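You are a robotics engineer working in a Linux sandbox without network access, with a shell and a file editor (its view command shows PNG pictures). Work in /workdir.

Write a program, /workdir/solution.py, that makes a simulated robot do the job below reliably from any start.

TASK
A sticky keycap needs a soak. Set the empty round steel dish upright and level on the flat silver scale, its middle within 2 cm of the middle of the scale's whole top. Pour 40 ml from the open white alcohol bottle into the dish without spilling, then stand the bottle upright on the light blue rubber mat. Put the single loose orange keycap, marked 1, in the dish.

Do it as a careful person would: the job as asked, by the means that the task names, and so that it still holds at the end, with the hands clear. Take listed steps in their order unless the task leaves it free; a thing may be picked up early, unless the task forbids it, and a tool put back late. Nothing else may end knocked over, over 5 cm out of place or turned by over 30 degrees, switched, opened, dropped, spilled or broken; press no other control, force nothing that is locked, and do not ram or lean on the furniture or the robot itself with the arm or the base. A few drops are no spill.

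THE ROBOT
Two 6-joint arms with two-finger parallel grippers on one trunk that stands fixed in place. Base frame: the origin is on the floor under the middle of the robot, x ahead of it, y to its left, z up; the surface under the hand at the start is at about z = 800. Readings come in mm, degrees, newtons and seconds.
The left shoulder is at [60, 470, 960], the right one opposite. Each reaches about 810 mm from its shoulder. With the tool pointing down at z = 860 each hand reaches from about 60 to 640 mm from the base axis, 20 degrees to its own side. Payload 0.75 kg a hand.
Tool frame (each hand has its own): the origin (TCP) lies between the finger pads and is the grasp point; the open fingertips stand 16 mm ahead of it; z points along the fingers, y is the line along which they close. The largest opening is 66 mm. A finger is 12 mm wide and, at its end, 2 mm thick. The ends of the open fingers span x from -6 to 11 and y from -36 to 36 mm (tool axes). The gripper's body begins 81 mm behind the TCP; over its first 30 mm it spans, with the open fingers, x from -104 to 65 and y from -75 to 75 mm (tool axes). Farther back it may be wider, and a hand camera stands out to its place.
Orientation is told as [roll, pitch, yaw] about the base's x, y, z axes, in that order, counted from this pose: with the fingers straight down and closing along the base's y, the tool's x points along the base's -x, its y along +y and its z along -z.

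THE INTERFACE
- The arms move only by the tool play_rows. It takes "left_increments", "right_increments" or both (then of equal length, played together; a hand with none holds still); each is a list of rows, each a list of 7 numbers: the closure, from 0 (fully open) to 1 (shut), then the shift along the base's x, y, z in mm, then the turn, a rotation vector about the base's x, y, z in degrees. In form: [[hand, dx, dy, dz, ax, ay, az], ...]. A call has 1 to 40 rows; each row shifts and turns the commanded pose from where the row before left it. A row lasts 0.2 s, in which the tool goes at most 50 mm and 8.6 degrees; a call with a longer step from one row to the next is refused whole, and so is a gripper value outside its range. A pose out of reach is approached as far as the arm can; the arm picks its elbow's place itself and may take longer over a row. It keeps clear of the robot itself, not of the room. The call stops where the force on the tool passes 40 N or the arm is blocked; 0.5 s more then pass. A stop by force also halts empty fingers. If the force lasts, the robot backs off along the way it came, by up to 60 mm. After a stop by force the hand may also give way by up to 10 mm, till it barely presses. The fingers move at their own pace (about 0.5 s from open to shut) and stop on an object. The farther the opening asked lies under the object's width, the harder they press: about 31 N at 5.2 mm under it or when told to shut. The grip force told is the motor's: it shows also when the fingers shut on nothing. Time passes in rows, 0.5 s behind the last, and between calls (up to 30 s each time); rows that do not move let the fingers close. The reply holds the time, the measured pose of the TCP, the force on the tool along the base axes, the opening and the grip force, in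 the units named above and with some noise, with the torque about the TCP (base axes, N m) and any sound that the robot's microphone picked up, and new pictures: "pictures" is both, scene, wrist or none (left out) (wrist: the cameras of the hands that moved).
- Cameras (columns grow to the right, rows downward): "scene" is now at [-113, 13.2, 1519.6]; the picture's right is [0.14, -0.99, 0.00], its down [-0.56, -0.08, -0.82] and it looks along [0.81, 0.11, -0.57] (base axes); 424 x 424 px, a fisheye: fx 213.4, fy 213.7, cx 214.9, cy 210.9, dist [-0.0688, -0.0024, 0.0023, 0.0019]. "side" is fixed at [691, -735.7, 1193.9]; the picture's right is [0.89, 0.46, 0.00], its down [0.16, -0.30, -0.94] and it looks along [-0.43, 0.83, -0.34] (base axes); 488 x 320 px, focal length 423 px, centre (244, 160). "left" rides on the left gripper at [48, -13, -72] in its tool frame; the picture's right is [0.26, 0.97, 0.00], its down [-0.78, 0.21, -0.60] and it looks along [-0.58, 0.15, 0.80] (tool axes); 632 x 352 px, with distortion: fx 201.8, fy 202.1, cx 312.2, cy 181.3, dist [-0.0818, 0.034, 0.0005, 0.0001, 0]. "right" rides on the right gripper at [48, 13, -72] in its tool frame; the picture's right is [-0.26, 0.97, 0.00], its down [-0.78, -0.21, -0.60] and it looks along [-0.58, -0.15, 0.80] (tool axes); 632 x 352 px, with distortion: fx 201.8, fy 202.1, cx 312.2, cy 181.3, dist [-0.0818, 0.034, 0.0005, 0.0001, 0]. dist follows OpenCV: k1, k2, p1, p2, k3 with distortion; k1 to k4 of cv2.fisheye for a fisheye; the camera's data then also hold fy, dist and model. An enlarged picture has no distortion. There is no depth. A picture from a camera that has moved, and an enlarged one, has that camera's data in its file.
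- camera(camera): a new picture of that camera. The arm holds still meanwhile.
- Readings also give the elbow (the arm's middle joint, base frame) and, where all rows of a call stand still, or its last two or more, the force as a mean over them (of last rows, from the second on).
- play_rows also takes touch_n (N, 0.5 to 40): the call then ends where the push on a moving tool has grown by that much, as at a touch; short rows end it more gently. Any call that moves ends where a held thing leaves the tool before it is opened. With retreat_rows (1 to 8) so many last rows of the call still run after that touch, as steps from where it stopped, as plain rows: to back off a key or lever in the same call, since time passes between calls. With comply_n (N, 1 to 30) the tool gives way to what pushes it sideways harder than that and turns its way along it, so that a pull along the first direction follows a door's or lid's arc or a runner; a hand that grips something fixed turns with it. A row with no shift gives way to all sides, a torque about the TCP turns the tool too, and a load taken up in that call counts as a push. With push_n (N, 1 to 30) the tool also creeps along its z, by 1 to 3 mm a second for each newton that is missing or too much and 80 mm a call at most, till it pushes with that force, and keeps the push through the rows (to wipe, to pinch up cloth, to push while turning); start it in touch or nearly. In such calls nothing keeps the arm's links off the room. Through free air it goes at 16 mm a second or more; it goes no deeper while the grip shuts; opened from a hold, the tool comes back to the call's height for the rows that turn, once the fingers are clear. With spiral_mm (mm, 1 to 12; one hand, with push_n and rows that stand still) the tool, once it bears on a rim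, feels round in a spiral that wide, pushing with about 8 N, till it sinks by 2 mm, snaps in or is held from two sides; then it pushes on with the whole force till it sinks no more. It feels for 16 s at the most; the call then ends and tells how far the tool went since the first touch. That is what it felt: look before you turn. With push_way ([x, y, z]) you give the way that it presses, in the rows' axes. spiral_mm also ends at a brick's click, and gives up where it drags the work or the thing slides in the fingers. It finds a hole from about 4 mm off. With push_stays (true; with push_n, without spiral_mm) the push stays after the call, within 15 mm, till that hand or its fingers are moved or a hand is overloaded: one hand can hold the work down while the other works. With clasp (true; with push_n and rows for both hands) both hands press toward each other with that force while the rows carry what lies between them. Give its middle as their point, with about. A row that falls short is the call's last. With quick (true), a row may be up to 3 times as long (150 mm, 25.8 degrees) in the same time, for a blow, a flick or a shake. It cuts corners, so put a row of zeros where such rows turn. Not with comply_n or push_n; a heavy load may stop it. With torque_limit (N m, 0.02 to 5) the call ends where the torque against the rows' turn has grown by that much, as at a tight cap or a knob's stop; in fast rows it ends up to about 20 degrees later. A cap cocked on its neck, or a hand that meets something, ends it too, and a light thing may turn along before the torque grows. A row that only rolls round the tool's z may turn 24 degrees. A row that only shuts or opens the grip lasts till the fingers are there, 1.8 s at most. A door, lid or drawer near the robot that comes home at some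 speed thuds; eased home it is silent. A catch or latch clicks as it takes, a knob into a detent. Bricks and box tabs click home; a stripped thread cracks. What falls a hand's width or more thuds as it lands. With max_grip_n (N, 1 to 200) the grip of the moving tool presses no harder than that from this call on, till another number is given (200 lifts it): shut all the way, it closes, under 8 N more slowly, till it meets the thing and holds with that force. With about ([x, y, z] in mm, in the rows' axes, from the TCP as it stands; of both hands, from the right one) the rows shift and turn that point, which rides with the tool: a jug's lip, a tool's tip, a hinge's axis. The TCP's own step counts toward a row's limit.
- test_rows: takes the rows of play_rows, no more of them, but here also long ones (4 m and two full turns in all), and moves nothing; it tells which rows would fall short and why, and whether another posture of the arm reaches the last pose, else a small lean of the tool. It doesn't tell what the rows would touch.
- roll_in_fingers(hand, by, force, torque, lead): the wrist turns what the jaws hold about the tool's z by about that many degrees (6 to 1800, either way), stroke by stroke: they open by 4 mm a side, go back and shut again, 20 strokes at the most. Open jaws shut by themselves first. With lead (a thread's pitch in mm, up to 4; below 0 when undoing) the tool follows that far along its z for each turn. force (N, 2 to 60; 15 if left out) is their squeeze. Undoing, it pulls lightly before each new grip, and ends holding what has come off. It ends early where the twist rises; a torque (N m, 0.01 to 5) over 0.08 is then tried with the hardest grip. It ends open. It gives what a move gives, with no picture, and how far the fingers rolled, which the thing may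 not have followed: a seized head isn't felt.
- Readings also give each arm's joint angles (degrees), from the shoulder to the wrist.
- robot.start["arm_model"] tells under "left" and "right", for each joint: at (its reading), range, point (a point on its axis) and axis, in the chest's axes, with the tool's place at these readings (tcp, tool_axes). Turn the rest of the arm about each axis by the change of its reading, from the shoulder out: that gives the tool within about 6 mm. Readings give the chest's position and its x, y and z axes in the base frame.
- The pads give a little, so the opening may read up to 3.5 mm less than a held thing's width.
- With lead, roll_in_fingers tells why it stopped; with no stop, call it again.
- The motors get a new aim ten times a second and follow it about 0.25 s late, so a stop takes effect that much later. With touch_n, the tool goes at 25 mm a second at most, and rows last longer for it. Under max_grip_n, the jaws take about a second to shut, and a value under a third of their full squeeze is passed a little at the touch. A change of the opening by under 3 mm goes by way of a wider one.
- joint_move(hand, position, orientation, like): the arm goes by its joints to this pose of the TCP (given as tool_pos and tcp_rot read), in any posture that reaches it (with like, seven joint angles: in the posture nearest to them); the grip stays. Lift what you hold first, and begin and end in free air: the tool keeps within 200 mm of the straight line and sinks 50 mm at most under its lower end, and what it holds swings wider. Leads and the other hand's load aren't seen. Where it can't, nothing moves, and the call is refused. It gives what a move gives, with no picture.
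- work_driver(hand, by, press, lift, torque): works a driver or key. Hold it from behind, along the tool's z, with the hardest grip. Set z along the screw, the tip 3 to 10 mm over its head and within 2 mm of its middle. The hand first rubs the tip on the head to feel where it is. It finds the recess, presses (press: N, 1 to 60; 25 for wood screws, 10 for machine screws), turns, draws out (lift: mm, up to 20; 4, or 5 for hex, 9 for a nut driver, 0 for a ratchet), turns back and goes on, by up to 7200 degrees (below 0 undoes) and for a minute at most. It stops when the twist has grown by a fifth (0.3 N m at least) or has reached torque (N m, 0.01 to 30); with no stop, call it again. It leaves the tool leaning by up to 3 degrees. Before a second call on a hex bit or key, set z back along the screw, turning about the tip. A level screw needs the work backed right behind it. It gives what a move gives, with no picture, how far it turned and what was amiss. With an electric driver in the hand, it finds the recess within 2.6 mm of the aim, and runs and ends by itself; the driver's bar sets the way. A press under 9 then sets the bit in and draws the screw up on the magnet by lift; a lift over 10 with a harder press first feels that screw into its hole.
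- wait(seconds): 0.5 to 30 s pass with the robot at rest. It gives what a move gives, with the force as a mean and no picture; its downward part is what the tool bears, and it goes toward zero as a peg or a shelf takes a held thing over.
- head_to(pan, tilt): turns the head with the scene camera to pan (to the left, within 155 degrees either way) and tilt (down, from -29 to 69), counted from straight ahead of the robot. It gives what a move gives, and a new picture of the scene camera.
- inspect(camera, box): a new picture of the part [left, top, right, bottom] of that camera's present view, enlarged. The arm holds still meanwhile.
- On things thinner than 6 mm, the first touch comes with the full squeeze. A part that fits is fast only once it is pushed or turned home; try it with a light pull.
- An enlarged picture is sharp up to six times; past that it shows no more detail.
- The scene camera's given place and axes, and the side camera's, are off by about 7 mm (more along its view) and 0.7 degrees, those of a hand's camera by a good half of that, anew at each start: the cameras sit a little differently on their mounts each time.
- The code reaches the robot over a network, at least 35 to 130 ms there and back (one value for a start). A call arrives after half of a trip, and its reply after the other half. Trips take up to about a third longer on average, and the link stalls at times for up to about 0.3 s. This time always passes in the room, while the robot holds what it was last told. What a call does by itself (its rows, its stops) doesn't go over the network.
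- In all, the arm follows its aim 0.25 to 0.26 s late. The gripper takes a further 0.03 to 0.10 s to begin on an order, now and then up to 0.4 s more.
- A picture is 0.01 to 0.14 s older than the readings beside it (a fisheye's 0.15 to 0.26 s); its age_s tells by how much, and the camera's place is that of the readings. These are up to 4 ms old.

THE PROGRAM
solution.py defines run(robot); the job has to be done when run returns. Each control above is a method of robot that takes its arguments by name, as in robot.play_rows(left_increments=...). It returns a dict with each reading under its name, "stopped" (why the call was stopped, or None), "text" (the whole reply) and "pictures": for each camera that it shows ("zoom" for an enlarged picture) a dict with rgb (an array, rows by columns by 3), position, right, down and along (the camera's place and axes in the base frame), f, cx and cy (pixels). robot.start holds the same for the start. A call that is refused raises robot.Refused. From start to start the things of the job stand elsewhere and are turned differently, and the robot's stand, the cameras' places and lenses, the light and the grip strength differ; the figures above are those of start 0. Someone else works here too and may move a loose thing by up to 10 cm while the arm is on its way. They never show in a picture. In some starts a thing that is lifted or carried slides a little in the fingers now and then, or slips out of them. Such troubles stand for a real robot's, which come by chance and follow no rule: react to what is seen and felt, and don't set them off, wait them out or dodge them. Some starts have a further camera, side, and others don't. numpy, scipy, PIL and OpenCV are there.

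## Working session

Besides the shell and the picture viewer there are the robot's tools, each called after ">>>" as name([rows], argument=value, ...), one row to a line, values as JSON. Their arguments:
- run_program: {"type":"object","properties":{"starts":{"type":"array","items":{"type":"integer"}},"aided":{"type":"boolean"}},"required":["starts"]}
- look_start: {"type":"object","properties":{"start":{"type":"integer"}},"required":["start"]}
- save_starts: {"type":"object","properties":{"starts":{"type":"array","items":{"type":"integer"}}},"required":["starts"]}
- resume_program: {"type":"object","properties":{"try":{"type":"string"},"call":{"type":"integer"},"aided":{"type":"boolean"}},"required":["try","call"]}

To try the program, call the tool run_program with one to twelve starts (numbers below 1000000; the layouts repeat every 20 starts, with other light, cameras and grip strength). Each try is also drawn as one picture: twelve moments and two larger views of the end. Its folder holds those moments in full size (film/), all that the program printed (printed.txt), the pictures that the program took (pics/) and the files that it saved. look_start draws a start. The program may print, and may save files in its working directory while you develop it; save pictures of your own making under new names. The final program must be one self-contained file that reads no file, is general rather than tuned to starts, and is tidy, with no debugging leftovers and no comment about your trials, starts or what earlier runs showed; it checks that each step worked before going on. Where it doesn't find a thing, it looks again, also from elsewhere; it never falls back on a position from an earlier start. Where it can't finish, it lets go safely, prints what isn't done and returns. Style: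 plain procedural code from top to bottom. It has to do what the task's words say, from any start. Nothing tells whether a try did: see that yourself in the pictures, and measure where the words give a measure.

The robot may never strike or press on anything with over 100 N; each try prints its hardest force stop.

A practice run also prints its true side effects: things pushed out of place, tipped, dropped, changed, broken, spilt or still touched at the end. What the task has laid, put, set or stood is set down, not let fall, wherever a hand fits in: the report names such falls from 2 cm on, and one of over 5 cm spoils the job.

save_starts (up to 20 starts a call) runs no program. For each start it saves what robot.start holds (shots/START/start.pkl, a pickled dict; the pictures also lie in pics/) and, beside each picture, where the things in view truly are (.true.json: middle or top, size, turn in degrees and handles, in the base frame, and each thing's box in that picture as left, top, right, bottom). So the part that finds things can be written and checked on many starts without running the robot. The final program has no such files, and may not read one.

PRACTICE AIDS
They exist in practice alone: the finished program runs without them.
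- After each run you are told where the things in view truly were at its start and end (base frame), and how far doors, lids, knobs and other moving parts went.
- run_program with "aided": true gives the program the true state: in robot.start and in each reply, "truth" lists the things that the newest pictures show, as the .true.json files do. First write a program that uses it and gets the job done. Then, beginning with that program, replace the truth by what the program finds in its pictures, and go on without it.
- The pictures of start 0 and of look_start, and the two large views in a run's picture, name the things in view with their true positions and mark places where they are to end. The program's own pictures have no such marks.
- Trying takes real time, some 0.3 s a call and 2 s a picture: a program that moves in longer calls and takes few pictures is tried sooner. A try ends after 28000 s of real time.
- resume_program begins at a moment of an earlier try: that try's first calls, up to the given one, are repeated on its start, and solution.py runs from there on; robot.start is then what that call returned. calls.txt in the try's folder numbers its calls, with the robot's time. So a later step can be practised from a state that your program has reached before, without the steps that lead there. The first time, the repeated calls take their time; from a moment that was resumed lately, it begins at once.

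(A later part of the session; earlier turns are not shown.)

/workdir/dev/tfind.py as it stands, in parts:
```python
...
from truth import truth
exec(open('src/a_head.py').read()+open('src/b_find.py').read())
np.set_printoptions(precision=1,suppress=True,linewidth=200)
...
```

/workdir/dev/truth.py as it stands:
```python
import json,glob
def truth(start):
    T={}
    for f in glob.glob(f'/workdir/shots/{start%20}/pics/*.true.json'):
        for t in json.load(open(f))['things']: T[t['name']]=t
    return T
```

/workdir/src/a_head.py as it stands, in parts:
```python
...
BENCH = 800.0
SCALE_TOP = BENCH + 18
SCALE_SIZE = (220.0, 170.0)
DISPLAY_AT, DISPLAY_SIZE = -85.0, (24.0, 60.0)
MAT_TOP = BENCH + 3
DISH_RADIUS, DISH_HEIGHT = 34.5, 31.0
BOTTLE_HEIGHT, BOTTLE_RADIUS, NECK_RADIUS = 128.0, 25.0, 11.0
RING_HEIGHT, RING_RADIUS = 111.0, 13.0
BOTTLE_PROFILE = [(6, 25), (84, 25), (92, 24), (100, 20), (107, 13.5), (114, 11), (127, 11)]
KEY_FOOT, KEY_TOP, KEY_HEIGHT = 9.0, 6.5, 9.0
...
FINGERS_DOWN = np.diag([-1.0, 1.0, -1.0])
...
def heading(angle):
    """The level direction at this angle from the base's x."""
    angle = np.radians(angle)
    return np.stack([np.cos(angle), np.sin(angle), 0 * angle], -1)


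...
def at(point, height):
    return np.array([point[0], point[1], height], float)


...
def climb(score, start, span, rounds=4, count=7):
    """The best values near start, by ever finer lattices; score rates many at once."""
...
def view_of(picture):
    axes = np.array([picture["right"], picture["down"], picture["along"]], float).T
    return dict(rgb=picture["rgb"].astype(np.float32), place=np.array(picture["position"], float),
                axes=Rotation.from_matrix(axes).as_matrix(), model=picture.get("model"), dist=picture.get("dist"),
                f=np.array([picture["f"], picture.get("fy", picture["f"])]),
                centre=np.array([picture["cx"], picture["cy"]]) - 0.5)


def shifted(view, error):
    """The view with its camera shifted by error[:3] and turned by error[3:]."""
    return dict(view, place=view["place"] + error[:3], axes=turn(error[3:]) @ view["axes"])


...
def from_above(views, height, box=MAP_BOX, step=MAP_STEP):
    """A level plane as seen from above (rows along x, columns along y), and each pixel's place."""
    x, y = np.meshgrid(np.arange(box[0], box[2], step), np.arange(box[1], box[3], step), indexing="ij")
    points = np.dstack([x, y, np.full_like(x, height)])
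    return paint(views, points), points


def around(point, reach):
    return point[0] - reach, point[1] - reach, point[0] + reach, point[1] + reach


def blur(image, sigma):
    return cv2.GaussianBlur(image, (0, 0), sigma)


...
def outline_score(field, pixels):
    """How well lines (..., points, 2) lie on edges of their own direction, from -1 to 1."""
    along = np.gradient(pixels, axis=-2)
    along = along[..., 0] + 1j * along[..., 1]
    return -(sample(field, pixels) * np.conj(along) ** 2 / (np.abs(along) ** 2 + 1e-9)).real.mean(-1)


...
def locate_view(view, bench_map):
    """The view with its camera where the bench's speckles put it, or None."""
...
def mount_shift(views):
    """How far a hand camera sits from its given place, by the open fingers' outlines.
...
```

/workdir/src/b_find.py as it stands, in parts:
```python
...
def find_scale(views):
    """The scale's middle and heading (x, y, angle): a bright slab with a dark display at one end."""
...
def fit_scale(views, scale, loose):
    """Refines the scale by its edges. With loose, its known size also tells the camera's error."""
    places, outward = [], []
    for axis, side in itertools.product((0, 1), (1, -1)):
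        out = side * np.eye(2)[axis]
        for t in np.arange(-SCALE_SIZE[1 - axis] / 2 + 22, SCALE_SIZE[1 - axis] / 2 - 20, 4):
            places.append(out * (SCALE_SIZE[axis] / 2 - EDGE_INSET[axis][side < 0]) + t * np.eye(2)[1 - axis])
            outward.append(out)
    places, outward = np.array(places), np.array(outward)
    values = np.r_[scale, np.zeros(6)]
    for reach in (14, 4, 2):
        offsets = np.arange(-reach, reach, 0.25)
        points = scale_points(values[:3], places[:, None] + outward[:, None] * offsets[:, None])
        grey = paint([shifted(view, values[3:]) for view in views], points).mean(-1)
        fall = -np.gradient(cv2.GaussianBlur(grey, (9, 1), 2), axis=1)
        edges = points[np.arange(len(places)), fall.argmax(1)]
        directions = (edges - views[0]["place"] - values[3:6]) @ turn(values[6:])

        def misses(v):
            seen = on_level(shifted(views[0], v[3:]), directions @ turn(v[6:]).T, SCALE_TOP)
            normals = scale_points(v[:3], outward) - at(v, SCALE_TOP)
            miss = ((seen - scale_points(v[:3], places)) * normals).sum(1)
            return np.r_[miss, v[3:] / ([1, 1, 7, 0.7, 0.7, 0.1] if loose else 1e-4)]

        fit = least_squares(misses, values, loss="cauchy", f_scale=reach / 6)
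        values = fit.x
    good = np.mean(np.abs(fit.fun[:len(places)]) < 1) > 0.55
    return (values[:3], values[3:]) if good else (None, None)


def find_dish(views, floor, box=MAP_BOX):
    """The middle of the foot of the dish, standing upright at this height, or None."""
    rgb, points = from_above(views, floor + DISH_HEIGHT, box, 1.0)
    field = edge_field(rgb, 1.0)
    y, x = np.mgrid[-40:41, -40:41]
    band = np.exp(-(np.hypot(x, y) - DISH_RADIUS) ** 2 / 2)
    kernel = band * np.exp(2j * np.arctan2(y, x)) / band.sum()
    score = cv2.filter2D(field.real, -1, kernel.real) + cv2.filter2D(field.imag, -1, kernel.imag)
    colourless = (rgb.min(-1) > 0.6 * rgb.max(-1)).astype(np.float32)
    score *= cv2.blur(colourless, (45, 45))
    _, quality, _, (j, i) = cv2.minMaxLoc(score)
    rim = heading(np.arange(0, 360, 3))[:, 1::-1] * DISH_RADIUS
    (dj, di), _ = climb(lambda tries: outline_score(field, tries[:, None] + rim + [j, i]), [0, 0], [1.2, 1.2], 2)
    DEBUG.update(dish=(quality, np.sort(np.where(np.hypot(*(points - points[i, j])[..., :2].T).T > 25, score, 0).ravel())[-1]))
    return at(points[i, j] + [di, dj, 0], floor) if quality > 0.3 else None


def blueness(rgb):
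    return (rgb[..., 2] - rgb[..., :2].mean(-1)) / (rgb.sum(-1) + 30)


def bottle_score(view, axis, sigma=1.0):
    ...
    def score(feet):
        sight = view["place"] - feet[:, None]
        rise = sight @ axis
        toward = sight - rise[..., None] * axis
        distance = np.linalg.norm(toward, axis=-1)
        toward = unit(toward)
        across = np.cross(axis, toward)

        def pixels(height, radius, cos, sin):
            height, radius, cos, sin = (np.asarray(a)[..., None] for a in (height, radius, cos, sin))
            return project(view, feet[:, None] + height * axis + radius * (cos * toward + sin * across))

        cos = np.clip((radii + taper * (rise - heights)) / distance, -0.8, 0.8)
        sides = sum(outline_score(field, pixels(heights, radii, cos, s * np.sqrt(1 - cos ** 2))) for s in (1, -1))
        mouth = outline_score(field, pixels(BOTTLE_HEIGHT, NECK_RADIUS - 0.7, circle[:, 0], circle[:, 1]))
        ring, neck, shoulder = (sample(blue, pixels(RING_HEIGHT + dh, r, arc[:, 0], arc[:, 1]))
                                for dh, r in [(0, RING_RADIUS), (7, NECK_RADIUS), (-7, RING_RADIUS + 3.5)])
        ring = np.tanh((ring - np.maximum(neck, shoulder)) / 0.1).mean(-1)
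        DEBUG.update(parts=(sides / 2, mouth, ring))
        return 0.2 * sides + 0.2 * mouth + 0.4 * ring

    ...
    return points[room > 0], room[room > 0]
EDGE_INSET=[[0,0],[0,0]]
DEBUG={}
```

```bash
cd /workdir; python3 - <<'E'
s=open('src/a_head.py').read()
s=s.replace("SCALE_SIZE = (220.0, 170.0)","SCALE_SIZE = (217.0, 167.8)")
s=s.replace("DISPLAY_AT, DISPLAY_SIZE = -85.0, (24.0, 60.0)","DISPLAY_AT, DISPLAY_SIZE = -85.5, (24.0, 61.0)")
s=s.replace("DISH_RADIUS, DISH_HEIGHT = 34.5, 31.0","DISH_RADIUS, DISH_HEIGHT, DISH_FLARE = 35.3, 30.0, 18.0")
s=s.replace("BOTTLE_PROFILE = [(6, 25), (84, 25), (92, 24), (100, 20), (107, 13.5), (114, 11), (127, 11)]","BOTTLE_PROFILE = [(6, 25), (88, 25), (96, 23), (109, 13.8), (113, 11), (127, 11)]")
s=s.replace("RING_HEIGHT, RING_RADIUS = 111.0, 13.0","RING_HEIGHT, RING_RADIUS = 111.0, 12.8")
open('src/a_head.py','w').write(s)
s=open('src/b_find.py').read()
s=s.replace("out * (SCALE_SIZE[axis] / 2 - EDGE_INSET[axis][side < 0])","out * SCALE_SIZE[axis] / 2").replace("EDGE_INSET=[[0,0],[0,0]]\nDEBUG={}\n","")
old=s[s.index("    y, x = np.mgrid[-40:41"):s.index("def blueness")]
new='''    y, x = np.mgrid[-40:41, -40:41]
    sectors = []
    for middle in range(0, 360, 60):
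        band = np.exp(-(np.hypot(x, y) - DISH_RADIUS) ** 2 / 2) * (np.cos(np.arctan2(y, x) - np.radians(middle)) > 0.86)
        kernel = band * np.exp(2j * np.arctan2(y, x)) / band.sum()
        sectors.append(cv2.filter2D(field.real, -1, kernel.real) + cv2.filter2D(field.imag, -1, kernel.imag))
    colourless = (rgb.min(-1) > 0.6 * rgb.max(-1)).astype(np.float32)
    score = np.sort(sectors, axis=0)[1:4].mean(0) * cv2.blur(colourless, (45, 45))
    _, quality, _, (j, i) = cv2.minMaxLoc(score)
    rim = heading(np.arange(0, 360, 3))[:, 1::-1] * DISH_RADIUS
    (dj, di), _ = climb(lambda tries: outline_score(field, tries[:, None] + rim + [j, i]), [0, 0], [1.5, 1.5], 2)
    DEBUG.update(dish=(quality, np.where(np.hypot(*(points - points[i, j])[..., :2].T).T > 25, score, 0).max()))  #DBG
    return at(points[i, j] + [di, dj, 0], floor) if quality > 0.42 else None


'''
s=s.replace(old,new)
import re
s=re.sub(r"(DEBUG\.update\(.*\))\n",r"\1  #DBG\n",s)
s=s.replace("NECK_RADIUS - 0.7","NECK_RADIUS - 1")
open('src/b_find.py','w').write(s)
E
cat > src/z_debug.py <<'E'
import pickle, time  #DBG
np.set_printoptions(precision=1, suppress=True, linewidth=220)  #DBG
DEBUG = {}  #DBG
KEEP = []  #DBG
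def LOG(*a):  #DBG
    with open("log.txt", "a") as f: print(*[("%.2f" % x) if isinstance(x, (float, np.floating)) else x for x in a], file=f)  #DBG
def SAVE(tag, **k):  #DBG
    def small(v):  #DBG
        if isinstance(v, dict) and "rgb" in v: return dict(v, rgb=v["rgb"].astype(np.uint8))  #DBG
        if isinstance(v, list): return [small(x) for x in v]  #DBG
        return v  #DBG
    with open("keep.pkl", "ab") as f: pickle.dump((tag, {n: small(v) for n, v in k.items()}), f)  #DBG
def TRUTH(bot, name):  #DBG
    for t in bot.truth:  #DBG
        if t["name"] == name: return t["centre"], t.get("tilt"), t.get("foot_top_z")  #DBG
E
sed -i "s#open('src/b_find.py').read())#open('src/b_find.py').read()+open('src/z_debug.py').read())#" dev/tfind.py
cat >> dev/tfind.py <<'E'
for f in sorted(glob.glob('runs/006*/data.pkl')):
    D=pickle.load(open(f,'rb')); V=[view_of(t) for t in D['tiles']]; s,e=fit_scale(V,find_scale(V),True); V=[shifted(v,e) for v in V]
    M=from_above(V,BENCH)[0].mean(-1); d=find_dish(V,BENCH); out=[]
    for h in ('left','right'):
        vs=[]
        for hh,r,p in [(h,D['start'],D['start']['pictures'][h])]+D['views']:
            if hh!=h: continue
            q=np.array(r[h+'_tool_pos']); Q=Rotation.from_euler('xyz',r[h+'_tcp_rot'],degrees=True).as_matrix()@FINGERS_DOWN
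            v=view_of(p); vs.append(dict(v,place=Q.T@(v['place']-q),axes=Q.T@v['axes']))
        t0=time.time(); a=mount_shift(vs[:2]); b=mount_shift(vs[-1:]); out+=[h,vs[0]['place'],a[0],'%.2f'%a[1],b[0]-a[0],'%.2f'%b[1]]
    w=locate_view(view_of(D['views'][2][2]),M); dd=find_dish([w],BENCH,around(d,120))
    print(f[9:16],*out,'wrist dish',None if dd is None else dd-d,np.round(DEBUG['dish'],2).tolist()[0].__round__(2),'%.2f'%DEBUG['dish'][1])
E
python3 dev/tfind.py | cut -c1-230
```

```text
start22 scale [ 9.6  7.2 -0.1] [ 0.  -0.  -5.1 -0.7 -1.1  0. ] | dish [-1.   0.4] [0.79 0.46 | bot [-0.3  1.2] [0.74, 0.13, 0.1] | key (array([0.1, 0.6]), -0.8) [0.77] 0.4 1.1 1.4 1.3
start24 scale [ 5.9 -4.6 -0.2] [ 0.  -0.  -6.2  0.1  0.5  0. ] | dish [0.8 1.2] [0.83 0.44 | bot [-0.6  1.4] [0.71, 0.14, 0.1] | key (array([-0.1,  1.3]), -0.6) [0.8] 0.4 1.1 1.3 1.3
start25 scale [2.8 4.6 0.1] [-0.  -0.  -4.4  0.2 -0.2 -0. ] | dish [0.1 1.2] [0.79 0.46 | bot [-1.   0.9] [0.77, 0.12, 0.11] | key (array([-0.5,  1. ]), -1.0) [0.71] 0.3 1.1 1.3 1.2
start27 scale [-9.5  4.2 -0.4] [-0.   0.  -8.4 -0.5 -0.  -0. ] | dish [-0.7  1.2] [0.8, 0.40 | bot [0.2 0.8] [0.82, 0.1, 0.11] | key (array([1. , 0.5]), 0.4) [0.79] 0.4 1.0 1.2 1.1
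start28 scale [15.8  0.8 -0.2] [ 0.  -0.  21.1 -0.4  1.  -0. ] | dish [0.3 1. ] [0.82 0.40 | bot [0.5 0.6] [0.65, 0.14, 0.13] | key (array([0.3, 0.7]), -0.6) [0.77] 0.3 1.0 1.2 1.2
start29 scale [-1.6  5.5  0.2] [ 0.   0.   0.1  0.3 -0.3 -0. ] | dish [0.  1.3] [0.82 0.38 | bot [0.1 1.1] [0.79, 0.12, 0.12] | key (array([1. , 0.8]), -0.2) [0.65] 0.3 1.1 1.3 1.2
start30 scale [ 4.  -6.3  0.3] [-0.  -0.  -3.9 -0.1  0.1  0. ] | dish [-0.8  1. ] [0.79 0.44 | bot [-0.6  0.7] [0.8, 0.17, 0.09] | key (array([-0. ,  0.4]), 0.5) [0.81] 0.4 1.1 1.4 1.3
start31 scale [-4.3 -1.4 -0.3] [-0.   0.  -7.5 -0.2  0.2 -0. ] | dish [-0.2  1.4] [0.8, 0.48 | bot [-0.5  0.4] [0.72, 0.13, 0.09] | key (array([-0.5,  0.5]), 0.3) [0.79] 0.4 1.0 1.2 1.2
start33 scale [ 0.4  4.6 -0.2] [  0.    0.  -10.4  -0.1  -0.6   0. ] | dish [0. 1.] [0.85 0.44 | bot [0.4 0.1] [0.78, 0.1, 0.08] | key (array([0.6, 1. ]), 0.2) [0.76] 0.3 1.0 1.2 1.1
start34 scale [ 4.   6.8 -0.1] [ 0.   0.  -1.1  0.1 -0.   0. ] | dish [0.5 1.7] [0.82 0.39 | bot [-0.5  0.9] [0.69, 0.15, 0.12] | key (array([-0.4,  1. ]), 0.1) [0.69] 0.3 1.1 1.2 1.2
start36 scale [ 4.9 -3.1  0.5] [ 0.   0.   2.4 -0.1  0.6 -0. ] | dish [0.4 1.5] [0.82 0.47 | bot [0.8 0.4] [0.8, 0.15, 0.08] | key (array([-0.1,  0.1]), 0.8) [0.8] 0.4 1.0 1.2 1.2
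start39 scale [8.7 5.5 0.2] [ 0.  -0.   8.9 -0.  -0.1 -0. ] | dish [0.3 1.1] [0.79 0.41 | bot [-0.7  0.2] [0.81, 0.14, 0.17] | key (array([-0.3,  0.4]), -0.2) [0.75] 0.4 1.1 1.2 1.2
start22 left [ 46.7 -12.  -73.6] [ 2.3 -2.5 -4. ] 0.70 [-0.3 -0.5  0.3] 0.74 right [ 48.6  13.3 -73.3] [-2.5  0.5  2.5] 0.69 [ 0.2  0.  -1.2] 0.58 wrist dish [0.5 0.  0. ] 0.77 0.26
start24 left [ 49.6 -12.6 -73.3] [-4. -2.  6.] 0.72 [ 0.3  0.5 -0.3] 0.78 right [ 48.4  12.2 -72.8] [-5.2 -0.3  0.5] 0.68 [ 0.2 -0.2 -0.2] 0.64 wrist dish [-1.5 -0.5  0. ] 0.77 0.37
start25 left [ 46.8 -13.6 -73.2] [1.5 1.2 3. ] 0.73 [ 0.2 -1.2 -0.7] 0.69 right [ 48.1  13.4 -73.2] [ 1.  -3.5  4.2] 0.73 [ 0.4  0.5 -0.2] 0.68 wrist dish [ 0.5 -0.2  0. ] 0.71 0.22
start27 left [ 47.  -12.3 -73. ] [-2.   1.7  4.3] 0.74 [-0.8 -0.7 -0.5] 0.71 right [ 48.8  13.1 -73. ] [-0.3  1.3  1.5] 0.67 [ 0.5 -0.  -1. ] 0.60 wrist dish [-1.4  0.   0. ] 0.71 0.22
start28 left [ 46.5 -12.8 -72.2] [ 7.5 -0.8 -7.5] 0.69 [ 0.2 -0.2  0. ] 0.71 right [ 48.4  13.  -73. ] [-0.8 -0.8 -0.7] 0.67 [ 0.  -0.2 -0.2] 0.66 wrist dish [-1.8  0.2  0. ] 0.7 0.30
start29 left [ 47.4 -11.2 -73.3] [ 3.  -4.5  9. ] 0.75 [-0.8 -0.3 -0.3] 0.77 right [ 49.3  13.1 -73. ] [ 1.2 -1.7 -1.2] 0.72 [ 0.3 -0.3 -0.5] 0.67 wrist dish [-1.5 -0.5  0. ] 0.75 0.27
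start30 left [ 49.6 -13.4 -73. ] [-8.5 -2.3  4.5] 0.69 [ 0.2  0.8 -0.2] 0.66 right [ 47.8  12.4 -72.9] [ 1.2 -1.5  6.3] 0.75 [ 0.  -0.2 -0.5] 0.67 wrist dish [-1.3 -0.3  0. ] 0.74 0.36
start31 left [ 48.2 -11.4 -73.2] [-3.7 -0.8  3.7] 0.73 [-0.8  0.3  0. ] 0.69 right [ 48.6  12.6 -73. ] [2.  3.2 1.8] 0.68 [ 0.3  0.  -0.8] 0.58 wrist dish [-0.7 -0.5  0. ] 0.75 0.25
start33 left [ 49.4 -11.7 -73.1] [-0.8  0.5  5.2] 0.71 [ 0.   0.8 -0.2] 0.72 right [ 48.6  12.3 -73. ] [-7.2  8.   5.2] 0.65 [ 0.2 -0.5  0. ] 0.69 wrist dish [-1.5 -0.3  0. ] 0.81 0.22
start34 left [ 47.4 -11.6 -73.2] [2.  1.2 1.7] 0.79 [-0.3 -0.5 -0.2] 0.80 right [ 49.2  13.1 -73. ] [ 3.2 -3.5 -0.8] 0.66 [0.8 0.  0.8] 0.71 wrist dish [-1.3 -0.2  0. ] 0.8 0.29
start36 left [ 48.4 -14.2 -73.2] [ 4.8  1.7 -3. ] 0.66 [0.3 0.  0.2] 0.57 right [ 47.5  12.9 -72.8] [-0.5 -6.8  8.2] 0.70 [ 0.  -0.2 -0.3] 0.62 wrist dish [-2.2 -0.5  0. ] 0.76 0.28
start39 left [ 48.1 -11.7 -73.2] [-6.   3.2 10.8] 0.65 [ 0.  -0.2 -0. ] 0.66 right [ 49.   12.9 -72.7] [-0.3 -0.8 -3.7] 0.74 [0.3 0.3 0. ] 0.75 wrist dish [-1.3  0.5  0. ] 0.76 0.28
```

```bash
cd /workdir && ls -la . src dev runs | head -100
```

```text
.:
total 40
drwxr-xr-x  8 agent agent 4096 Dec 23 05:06 .
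drwxr-xr-x 22 root  root  4096 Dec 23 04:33 ..
drwxr-xr-x  2 agent agent 4096 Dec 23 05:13 dev
drwxr-xr-x  2 agent agent 4096 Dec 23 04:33 pics
drwxr-xr-x 20 agent agent 4096 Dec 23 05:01 runs
drwxr-xr-x 22 agent agent 4096 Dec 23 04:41 shots
-rw-r--r--  1 agent agent 4017 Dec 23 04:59 solution.py
drwxr-xr-x  2 agent agent 4096 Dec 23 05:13 src
drwxr-xr-x  3 agent agent 4096 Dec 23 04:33 start0

dev:
total 7300
drwxr-xr-x 2 agent agent    4096 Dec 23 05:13 .
drwxr-xr-x 8 agent agent    4096 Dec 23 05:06 ..
-rw-r--r-- 1 agent agent    1394 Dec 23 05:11 cal.pkl
-rw-r--r-- 1 agent agent    2543 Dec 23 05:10 calib.py
-rw-r--r-- 1 agent agent    2440 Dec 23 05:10 calib2.py
-rw-r--r-- 1 agent agent    1562 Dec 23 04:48 exp1.py
-rw-r--r-- 1 agent agent     552 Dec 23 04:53 exp2.py
-rw-r--r-- 1 agent agent    1236 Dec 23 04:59 exp3.py
-rw-r--r-- 1 agent agent    2781 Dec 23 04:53 lib0.py
-rw-r--r-- 1 agent agent   38709 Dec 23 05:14 m.png
-rw-r--r-- 1 agent agent 1863527 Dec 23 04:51 m2.png
-rw-r--r-- 1 agent agent 1642395 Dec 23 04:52 o.png
-rw-r--r-- 1 agent agent 2037031 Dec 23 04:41 scene0.png
-rw-r--r-- 1 agent agent 1829806 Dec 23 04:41 scene1.png
-rw-r--r-- 1 agent agent    2310 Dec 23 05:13 tfind.py
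-rw-r--r-- 1 agent agent    2614 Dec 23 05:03 tipfit.py
-rw-r--r-- 1 agent agent     190 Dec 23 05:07 truth.py
-rw-r--r-- 1 agent agent    5335 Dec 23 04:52 vis0.py

runs:
total 80
drwxr-xr-x 20 agent agent 4096 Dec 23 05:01 .
drwxr-xr-x  8 agent agent 4096 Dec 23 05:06 ..
drwxr-xr-x  4 agent agent 4096 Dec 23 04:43 002_start0
drwxr-xr-x  4 agent agent 4096 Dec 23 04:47 003_start0
drwxr-xr-x  4 agent agent 4096 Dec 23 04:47 003_start2
drwxr-xr-x  4 agent agent 4096 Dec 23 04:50 004_start0
drwxr-xr-x  4 agent agent 4096 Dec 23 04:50 004_start1
drwxr-xr-x  4 agent agent 4096 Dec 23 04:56 005_start3
drwxr-xr-x  4 agent agent 4096 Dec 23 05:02 006_start22
drwxr-xr-x  4 agent agent 4096 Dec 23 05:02 006_start24
drwxr-xr-x  4 agent agent 4096 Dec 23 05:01 006_start25
drwxr-xr-x  4 agent agent 4096 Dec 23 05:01 006_start27
drwxr-xr-x  4 agent agent 4096 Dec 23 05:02 006_start28
drwxr-xr-x  4 agent agent 4096 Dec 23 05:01 006_start29
drwxr-xr-x  4 agent agent 4096 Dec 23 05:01 006_start30
drwxr-xr-x  4 agent agent 4096 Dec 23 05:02 006_start31
drwxr-xr-x  4 agent agent 4096 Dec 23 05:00 006_start33
drwxr-xr-x  4 agent agent 4096 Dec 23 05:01 006_start34
drwxr-xr-x  4 agent agent 4096 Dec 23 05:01 006_start36
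drwxr-xr-x  4 agent agent 4096 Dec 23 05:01 006_start39

src:
total 36
drwxr-xr-x 2 agent agent  4096 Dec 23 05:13 .
drwxr-xr-x 8 agent agent  4096 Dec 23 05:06 ..
-rw-r--r-- 1 agent agent 11495 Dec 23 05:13 a_head.py
-rw-r--r-- 1 agent agent 10363 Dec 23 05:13 b_find.py
-rw-r--r-- 1 agent agent   768 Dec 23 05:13 z_debug.py
```

```bash
cd /workdir && cat src/a_head.py
```

```text
"""Soak a keycap: dish on the scale, 40 ml of alcohol into it, bottle on the mat, keycap in the dish.

The head camera maps the bench. The hand cameras find their own true places on that map by the
bench's speckles, which corrects the arms' readings. The scale's display meters the pour.
Lengths are in mm and angles in degrees. A pose is a position and a matrix of the tool's axes.
"""
import itertools
from types import SimpleNamespace

import cv2
import numpy as np
from scipy.ndimage import map_coordinates
from scipy.optimize import least_squares
from scipy.spatial.transform import Rotation

BENCH = 800.0
SCALE_TOP = BENCH + 18
SCALE_SIZE = (217.0, 167.8)
DISPLAY_AT, DISPLAY_SIZE = -85.5, (24.0, 61.0)
MAT_TOP = BENCH + 3
DISH_RADIUS, DISH_HEIGHT, DISH_FLARE = 35.3, 30.0, 18.0
BOTTLE_HEIGHT, BOTTLE_RADIUS, NECK_RADIUS = 128.0, 25.0, 11.0
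RING_HEIGHT, RING_RADIUS = 111.0, 12.8
BOTTLE_PROFILE = [(6, 25), (88, 25), (96, 23), (109, 13.8), (113, 11), (127, 11)]
KEY_FOOT, KEY_TOP, KEY_HEIGHT = 9.0, 6.5, 9.0
FINGER_OUTLINE = [(14.3, 45.8, -10), (9.1, 34.4, 16), (9.1, 33, 16), (-0.7, 33, 16), (-10.6, 35.4, -14)]

MAP_BOX = (170.0, -540.0, 790.0, 580.0)
MAP_STEP = 0.8
UP = np.array([0.0, 0.0, 1.0])
FINGERS_DOWN = np.diag([-1.0, 1.0, -1.0])


# ---------------------------------------------------------------- geometry

def turn(vector):
    """The matrix of a rotation vector."""
    return cv2.Rodrigues(np.radians(np.asarray(vector, float)))[0]


def turn_vector(matrix):
    return Rotation.from_matrix(matrix).as_rotvec(degrees=True)


def unit(vector):
    return vector / np.linalg.norm(vector, axis=-1, keepdims=True)


def heading(angle):
    """The level direction at this angle from the base's x."""
    angle = np.radians(angle)
    return np.stack([np.cos(angle), np.sin(angle), 0 * angle], -1)


def bearing(vector):
    return np.degrees(np.arctan2(vector[1], vector[0]))


def at(point, height):
    return np.array([point[0], point[1], height], float)


def apart(a, b):
    """The level distance of two points."""
    return float(np.hypot(a[0] - b[0], a[1] - b[1]))


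def lattice(*axes):
    return np.array(list(itertools.product(*axes)), float)


def climb(score, start, span, rounds=4, count=7):
    """The best values near start, by ever finer lattices; score rates many at once."""
    best, span = np.asarray(start, float), np.asarray(span, float)
    for _ in range(rounds):
        tries = best + lattice(*[np.linspace(-s, s, count) for s in span])
        scores = score(tries)
        best, span = tries[np.argmax(scores)], span * 2.4 / (count - 1)
    return best, float(scores.max())


# ---------------------------------------------------------------- cameras

def view_of(picture):
    axes = np.array([picture["right"], picture["down"], picture["along"]], float).T
    return dict(rgb=picture["rgb"].astype(np.float32), place=np.array(picture["position"], float),
                axes=Rotation.from_matrix(axes).as_matrix(), model=picture.get("model"), dist=picture.get("dist"),
                f=np.array([picture["f"], picture.get("fy", picture["f"])]),
                centre=np.array([picture["cx"], picture["cy"]]) - 0.5)


def shifted(view, error):
    """The view with its camera shifted by error[:3] and turned by error[3:]."""
    return dict(view, place=view["place"] + error[:3], axes=turn(error[3:]) @ view["axes"])


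def project(view, points):
    local = (np.asarray(points, float) - view["place"]) @ view["axes"]
    xy = local[..., :2] / np.maximum(local[..., 2:], 1e-3)
    k = view["dist"]
    if view["model"] == "fisheye":
        r = np.linalg.norm(xy, axis=-1, keepdims=True) + 1e-9
        t = np.arctan(r)
        xy = xy * t * (1 + k[0] * t ** 2 + k[1] * t ** 4 + k[2] * t ** 6 + k[3] * t ** 8) / r
    elif view["model"] == "radial":
        x, y = np.clip(xy[..., 0], -4, 4), np.clip(xy[..., 1], -4, 4)
        rr = x * x + y * y
        gain = 1 + k[0] * rr + k[1] * rr ** 2 + k[4] * rr ** 3
        xy = np.stack([x * gain + 2 * k[2] * x * y + k[3] * (rr + 2 * x * x),
                       y * gain + 2 * k[3] * x * y + k[2] * (rr + 2 * y * y)], -1)
    return xy * view["f"] + view["centre"]


def rays(view, pixels):
    xy = (np.asarray(pixels, float) - view["centre"]) / view["f"]
    if view["model"] == "radial":
        xy = cv2.undistortPointsIter(xy.reshape(-1, 1, 2), np.eye(3), np.array(view["dist"], float), None, None,
                                     (cv2.TERM_CRITERIA_COUNT, 15, 0)).reshape(xy.shape)
    return np.concatenate([xy, np.ones_like(xy[..., :1])], -1) @ view["axes"].T


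def on_level(view, directions, height):
    """Where rays of this view meet a level plane."""
    return view["place"] + directions * (height - view["place"][2]) / np.minimum(directions[..., 2:], -1e-3)


def sample(image, pixels):
    return map_coordinates(image, [pixels[..., 1], pixels[..., 0]], order=1, mode="nearest")


def inside(view, pixels):
    """How many pixels these places lie within the picture's border."""
    rows, columns = view["rgb"].shape[:2]
    return np.minimum(pixels, [columns - 1, rows - 1] - pixels).min(-1)


def paint(views, points):
    """The colours that the views show at a 2-D array of points; black where none sees them."""
    total, weights = np.zeros(points.shape, np.float32), np.zeros(points.shape[:2], np.float32)
    for view in views:
        pixels = project(view, points).astype(np.float32)
        weight = np.clip(inside(view, pixels), 0, 30).astype(np.float32)
        total += cv2.remap(view["rgb"], pixels, None, cv2.INTER_LINEAR) * weight[..., None]
        weights += weight
    return total / np.maximum(weights, 1e-6)[..., None]


def from_above(views, height, box=MAP_BOX, step=MAP_STEP):
    """A level plane as seen from above (rows along x, columns along y), and each pixel's place."""
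    x, y = np.meshgrid(np.arange(box[0], box[2], step), np.arange(box[1], box[3], step), indexing="ij")
    points = np.dstack([x, y, np.full_like(x, height)])
    return paint(views, points), points


def around(point, reach):
    return point[0] - reach, point[1] - reach, point[0] + reach, point[1] + reach


def blur(image, sigma):
    return cv2.GaussianBlur(image, (0, 0), sigma)


def brightness(rgb):
    return np.log(rgb.mean(-1) + 8)


def slopes(image, sigma):
    image = blur(image, sigma)
    return cv2.Sobel(image, cv2.CV_32F, 1, 0) / 8, cv2.Sobel(image, cv2.CV_32F, 0, 1) / 8


def edge_field(rgb, sigma):
    """Edges of either sign as a complex field: twice their angle, and a strength of up to 1."""
    gx, gy = slopes(np.log(rgb + 8), sigma)
    field = ((gx + 1j * gy) ** 2).mean(-1)
    return field / (np.abs(field) + (0.02 / sigma) ** 2)


def outline_score(field, pixels):
    """How well lines (..., points, 2) lie on edges of their own direction, from -1 to 1."""
    along = np.gradient(pixels, axis=-2)
    along = along[..., 0] + 1j * along[..., 1]
    return -(sample(field, pixels) * np.conj(along) ** 2 / (np.abs(along) ** 2 + 1e-9)).real.mean(-1)


def best_view(views, point):
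    return max(views, key=lambda view: inside(view, project(view, point)))


# ---------------------------------------------------------------- where the cameras truly are

def speckles(grey):
    level = np.log(grey + 8)
    return blur(level, 0.7) - blur(level, 4)


def expected_picture(view, bench_map):
    """The mapped bench top as this view should show it."""
    rows, columns = view["rgb"].shape[:2]
    coarse = np.dstack(np.meshgrid(np.arange(columns // 2), np.arange(rows // 2))) * 2 + 0.5
    directions = cv2.resize(rays(view, coarse), (2 * columns, 2 * rows))
    cells = (on_level(view, directions, BENCH)[..., 1::-1] - MAP_BOX[1::-1]) / MAP_STEP
    fine = cv2.remap(bench_map, cells.astype(np.float32), None, cv2.INTER_LINEAR)
    return cv2.resize(fine, (columns, rows), interpolation=cv2.INTER_AREA)


def match_patches(expected, seen, reach, half, least):
    """Pairs of pixels where a patch of the expected picture is found in the seen one."""
    pattern, padded = speckles(expected), np.pad(speckles(seen), reach)
    pairs = []
    for y in range(half, seen.shape[0] - half - 1, 14):
        for x in range(half, seen.shape[1] - half - 1, 14):
            window = np.s_[y - half:y + half + 1, x - half:x + half + 1]
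            if expected[window].min() < 5 or pattern[window].std() < 0.012:
                continue
            area = padded[y - half:y + half + 1 + 2 * reach, x - half:x + half + 1 + 2 * reach]
            fit = cv2.matchTemplate(area, pattern[window], cv2.TM_CCOEFF_NORMED)
            _, peak, _, (i, j) = cv2.minMaxLoc(fit)
            if peak > least and 0 < i < 2 * reach and 0 < j < 2 * reach:
                dx = (fit[j, i - 1] - fit[j, i + 1]) / (2 * (fit[j, i - 1] + fit[j, i + 1] - 2 * peak) - 1e-9)
                dy = (fit[j - 1, i] - fit[j + 1, i]) / (2 * (fit[j - 1, i] + fit[j + 1, i] - 2 * peak) - 1e-9)
                pairs.append((x, y, x + i - reach + dx, y + j - reach + dy))
    return np.array(pairs).reshape(-1, 4)


def locate_view(view, bench_map):
    """The view with its camera where the bench's speckles put it, or None."""
    error, seen = np.zeros(6), view["rgb"].mean(-1)
    for reach, half, least in [(45, 12, 0.45), (7, 10, 0.55), (3, 10, 0.6)]:
        guess = shifted(view, error)
        pairs = match_patches(expected_picture(guess, bench_map), seen, reach, half, least)
        if len(pairs) < 12:
            return None
        points, pixels = on_level(guess, rays(guess, pairs[:, :2]), BENCH), pairs[:, 2:]
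        flat = rays(dict(view, axes=np.eye(3)), pixels)[:, :2]
        homography, agree = cv2.findHomography(points[:, :2], flat, cv2.RANSAC, 0.012 if reach > 7 else 0.006,
                                               maxIters=5000)
        if homography is None:
            return None
        points, pixels = points[agree[:, 0] > 0], pixels[agree[:, 0] > 0]
        error = least_squares(lambda e: np.r_[(project(shifted(view, e), points) - pixels).ravel(),
                                              e[:3] / 60, e[3:] / 15], error, loss="soft_l1", f_scale=0.5).x
    misses = np.linalg.norm(project(shifted(view, error), points) - pixels, axis=1)
    plausible = np.linalg.norm(error[:3]) < 70 and np.linalg.norm(error[3:]) < 14
    return shifted(view, error) if plausible and (misses < 0.8).sum() >= 25 else None


def mount_shift(views):
    """How far a hand camera sits from its given place, by the open fingers' outlines.

    The views are in the tool's frame. Also gives the fit's quality, from 0 to 1.
    """
    corners = np.array(FINGER_OUTLINE)
    line = np.vstack([np.linspace(corners[i], corners[i + 1], n + 2)[1:-1] for i, n in [(0, 20), (2, 10), (3, 20)]])
    shift = np.zeros(3)
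    for sigma, span, count in [(3.0, 16, 17), (1.5, 3, 9), (0.8, 0.8, 7)]:
        levels = [blur(brightness(view["rgb"]), sigma) for view in views]

        def score(tries):
            total = 0
            for (view, level), side in itertools.product(zip(views, levels), (1, -1)):
                pixels = project(view, line * [1, side, 1] - tries[:, None])
                outward = unit(np.gradient(pixels, axis=1))[..., ::-1] * [-side, side] * sigma
                step = sample(level, pixels + outward) - sample(level, pixels - outward)
                total = total + np.tanh(step / 0.6).mean(1)
            return total / (2 * len(views))

        shift, quality = climb(score, shift, [span] * 3, 1, count)
    return shift, quality
```

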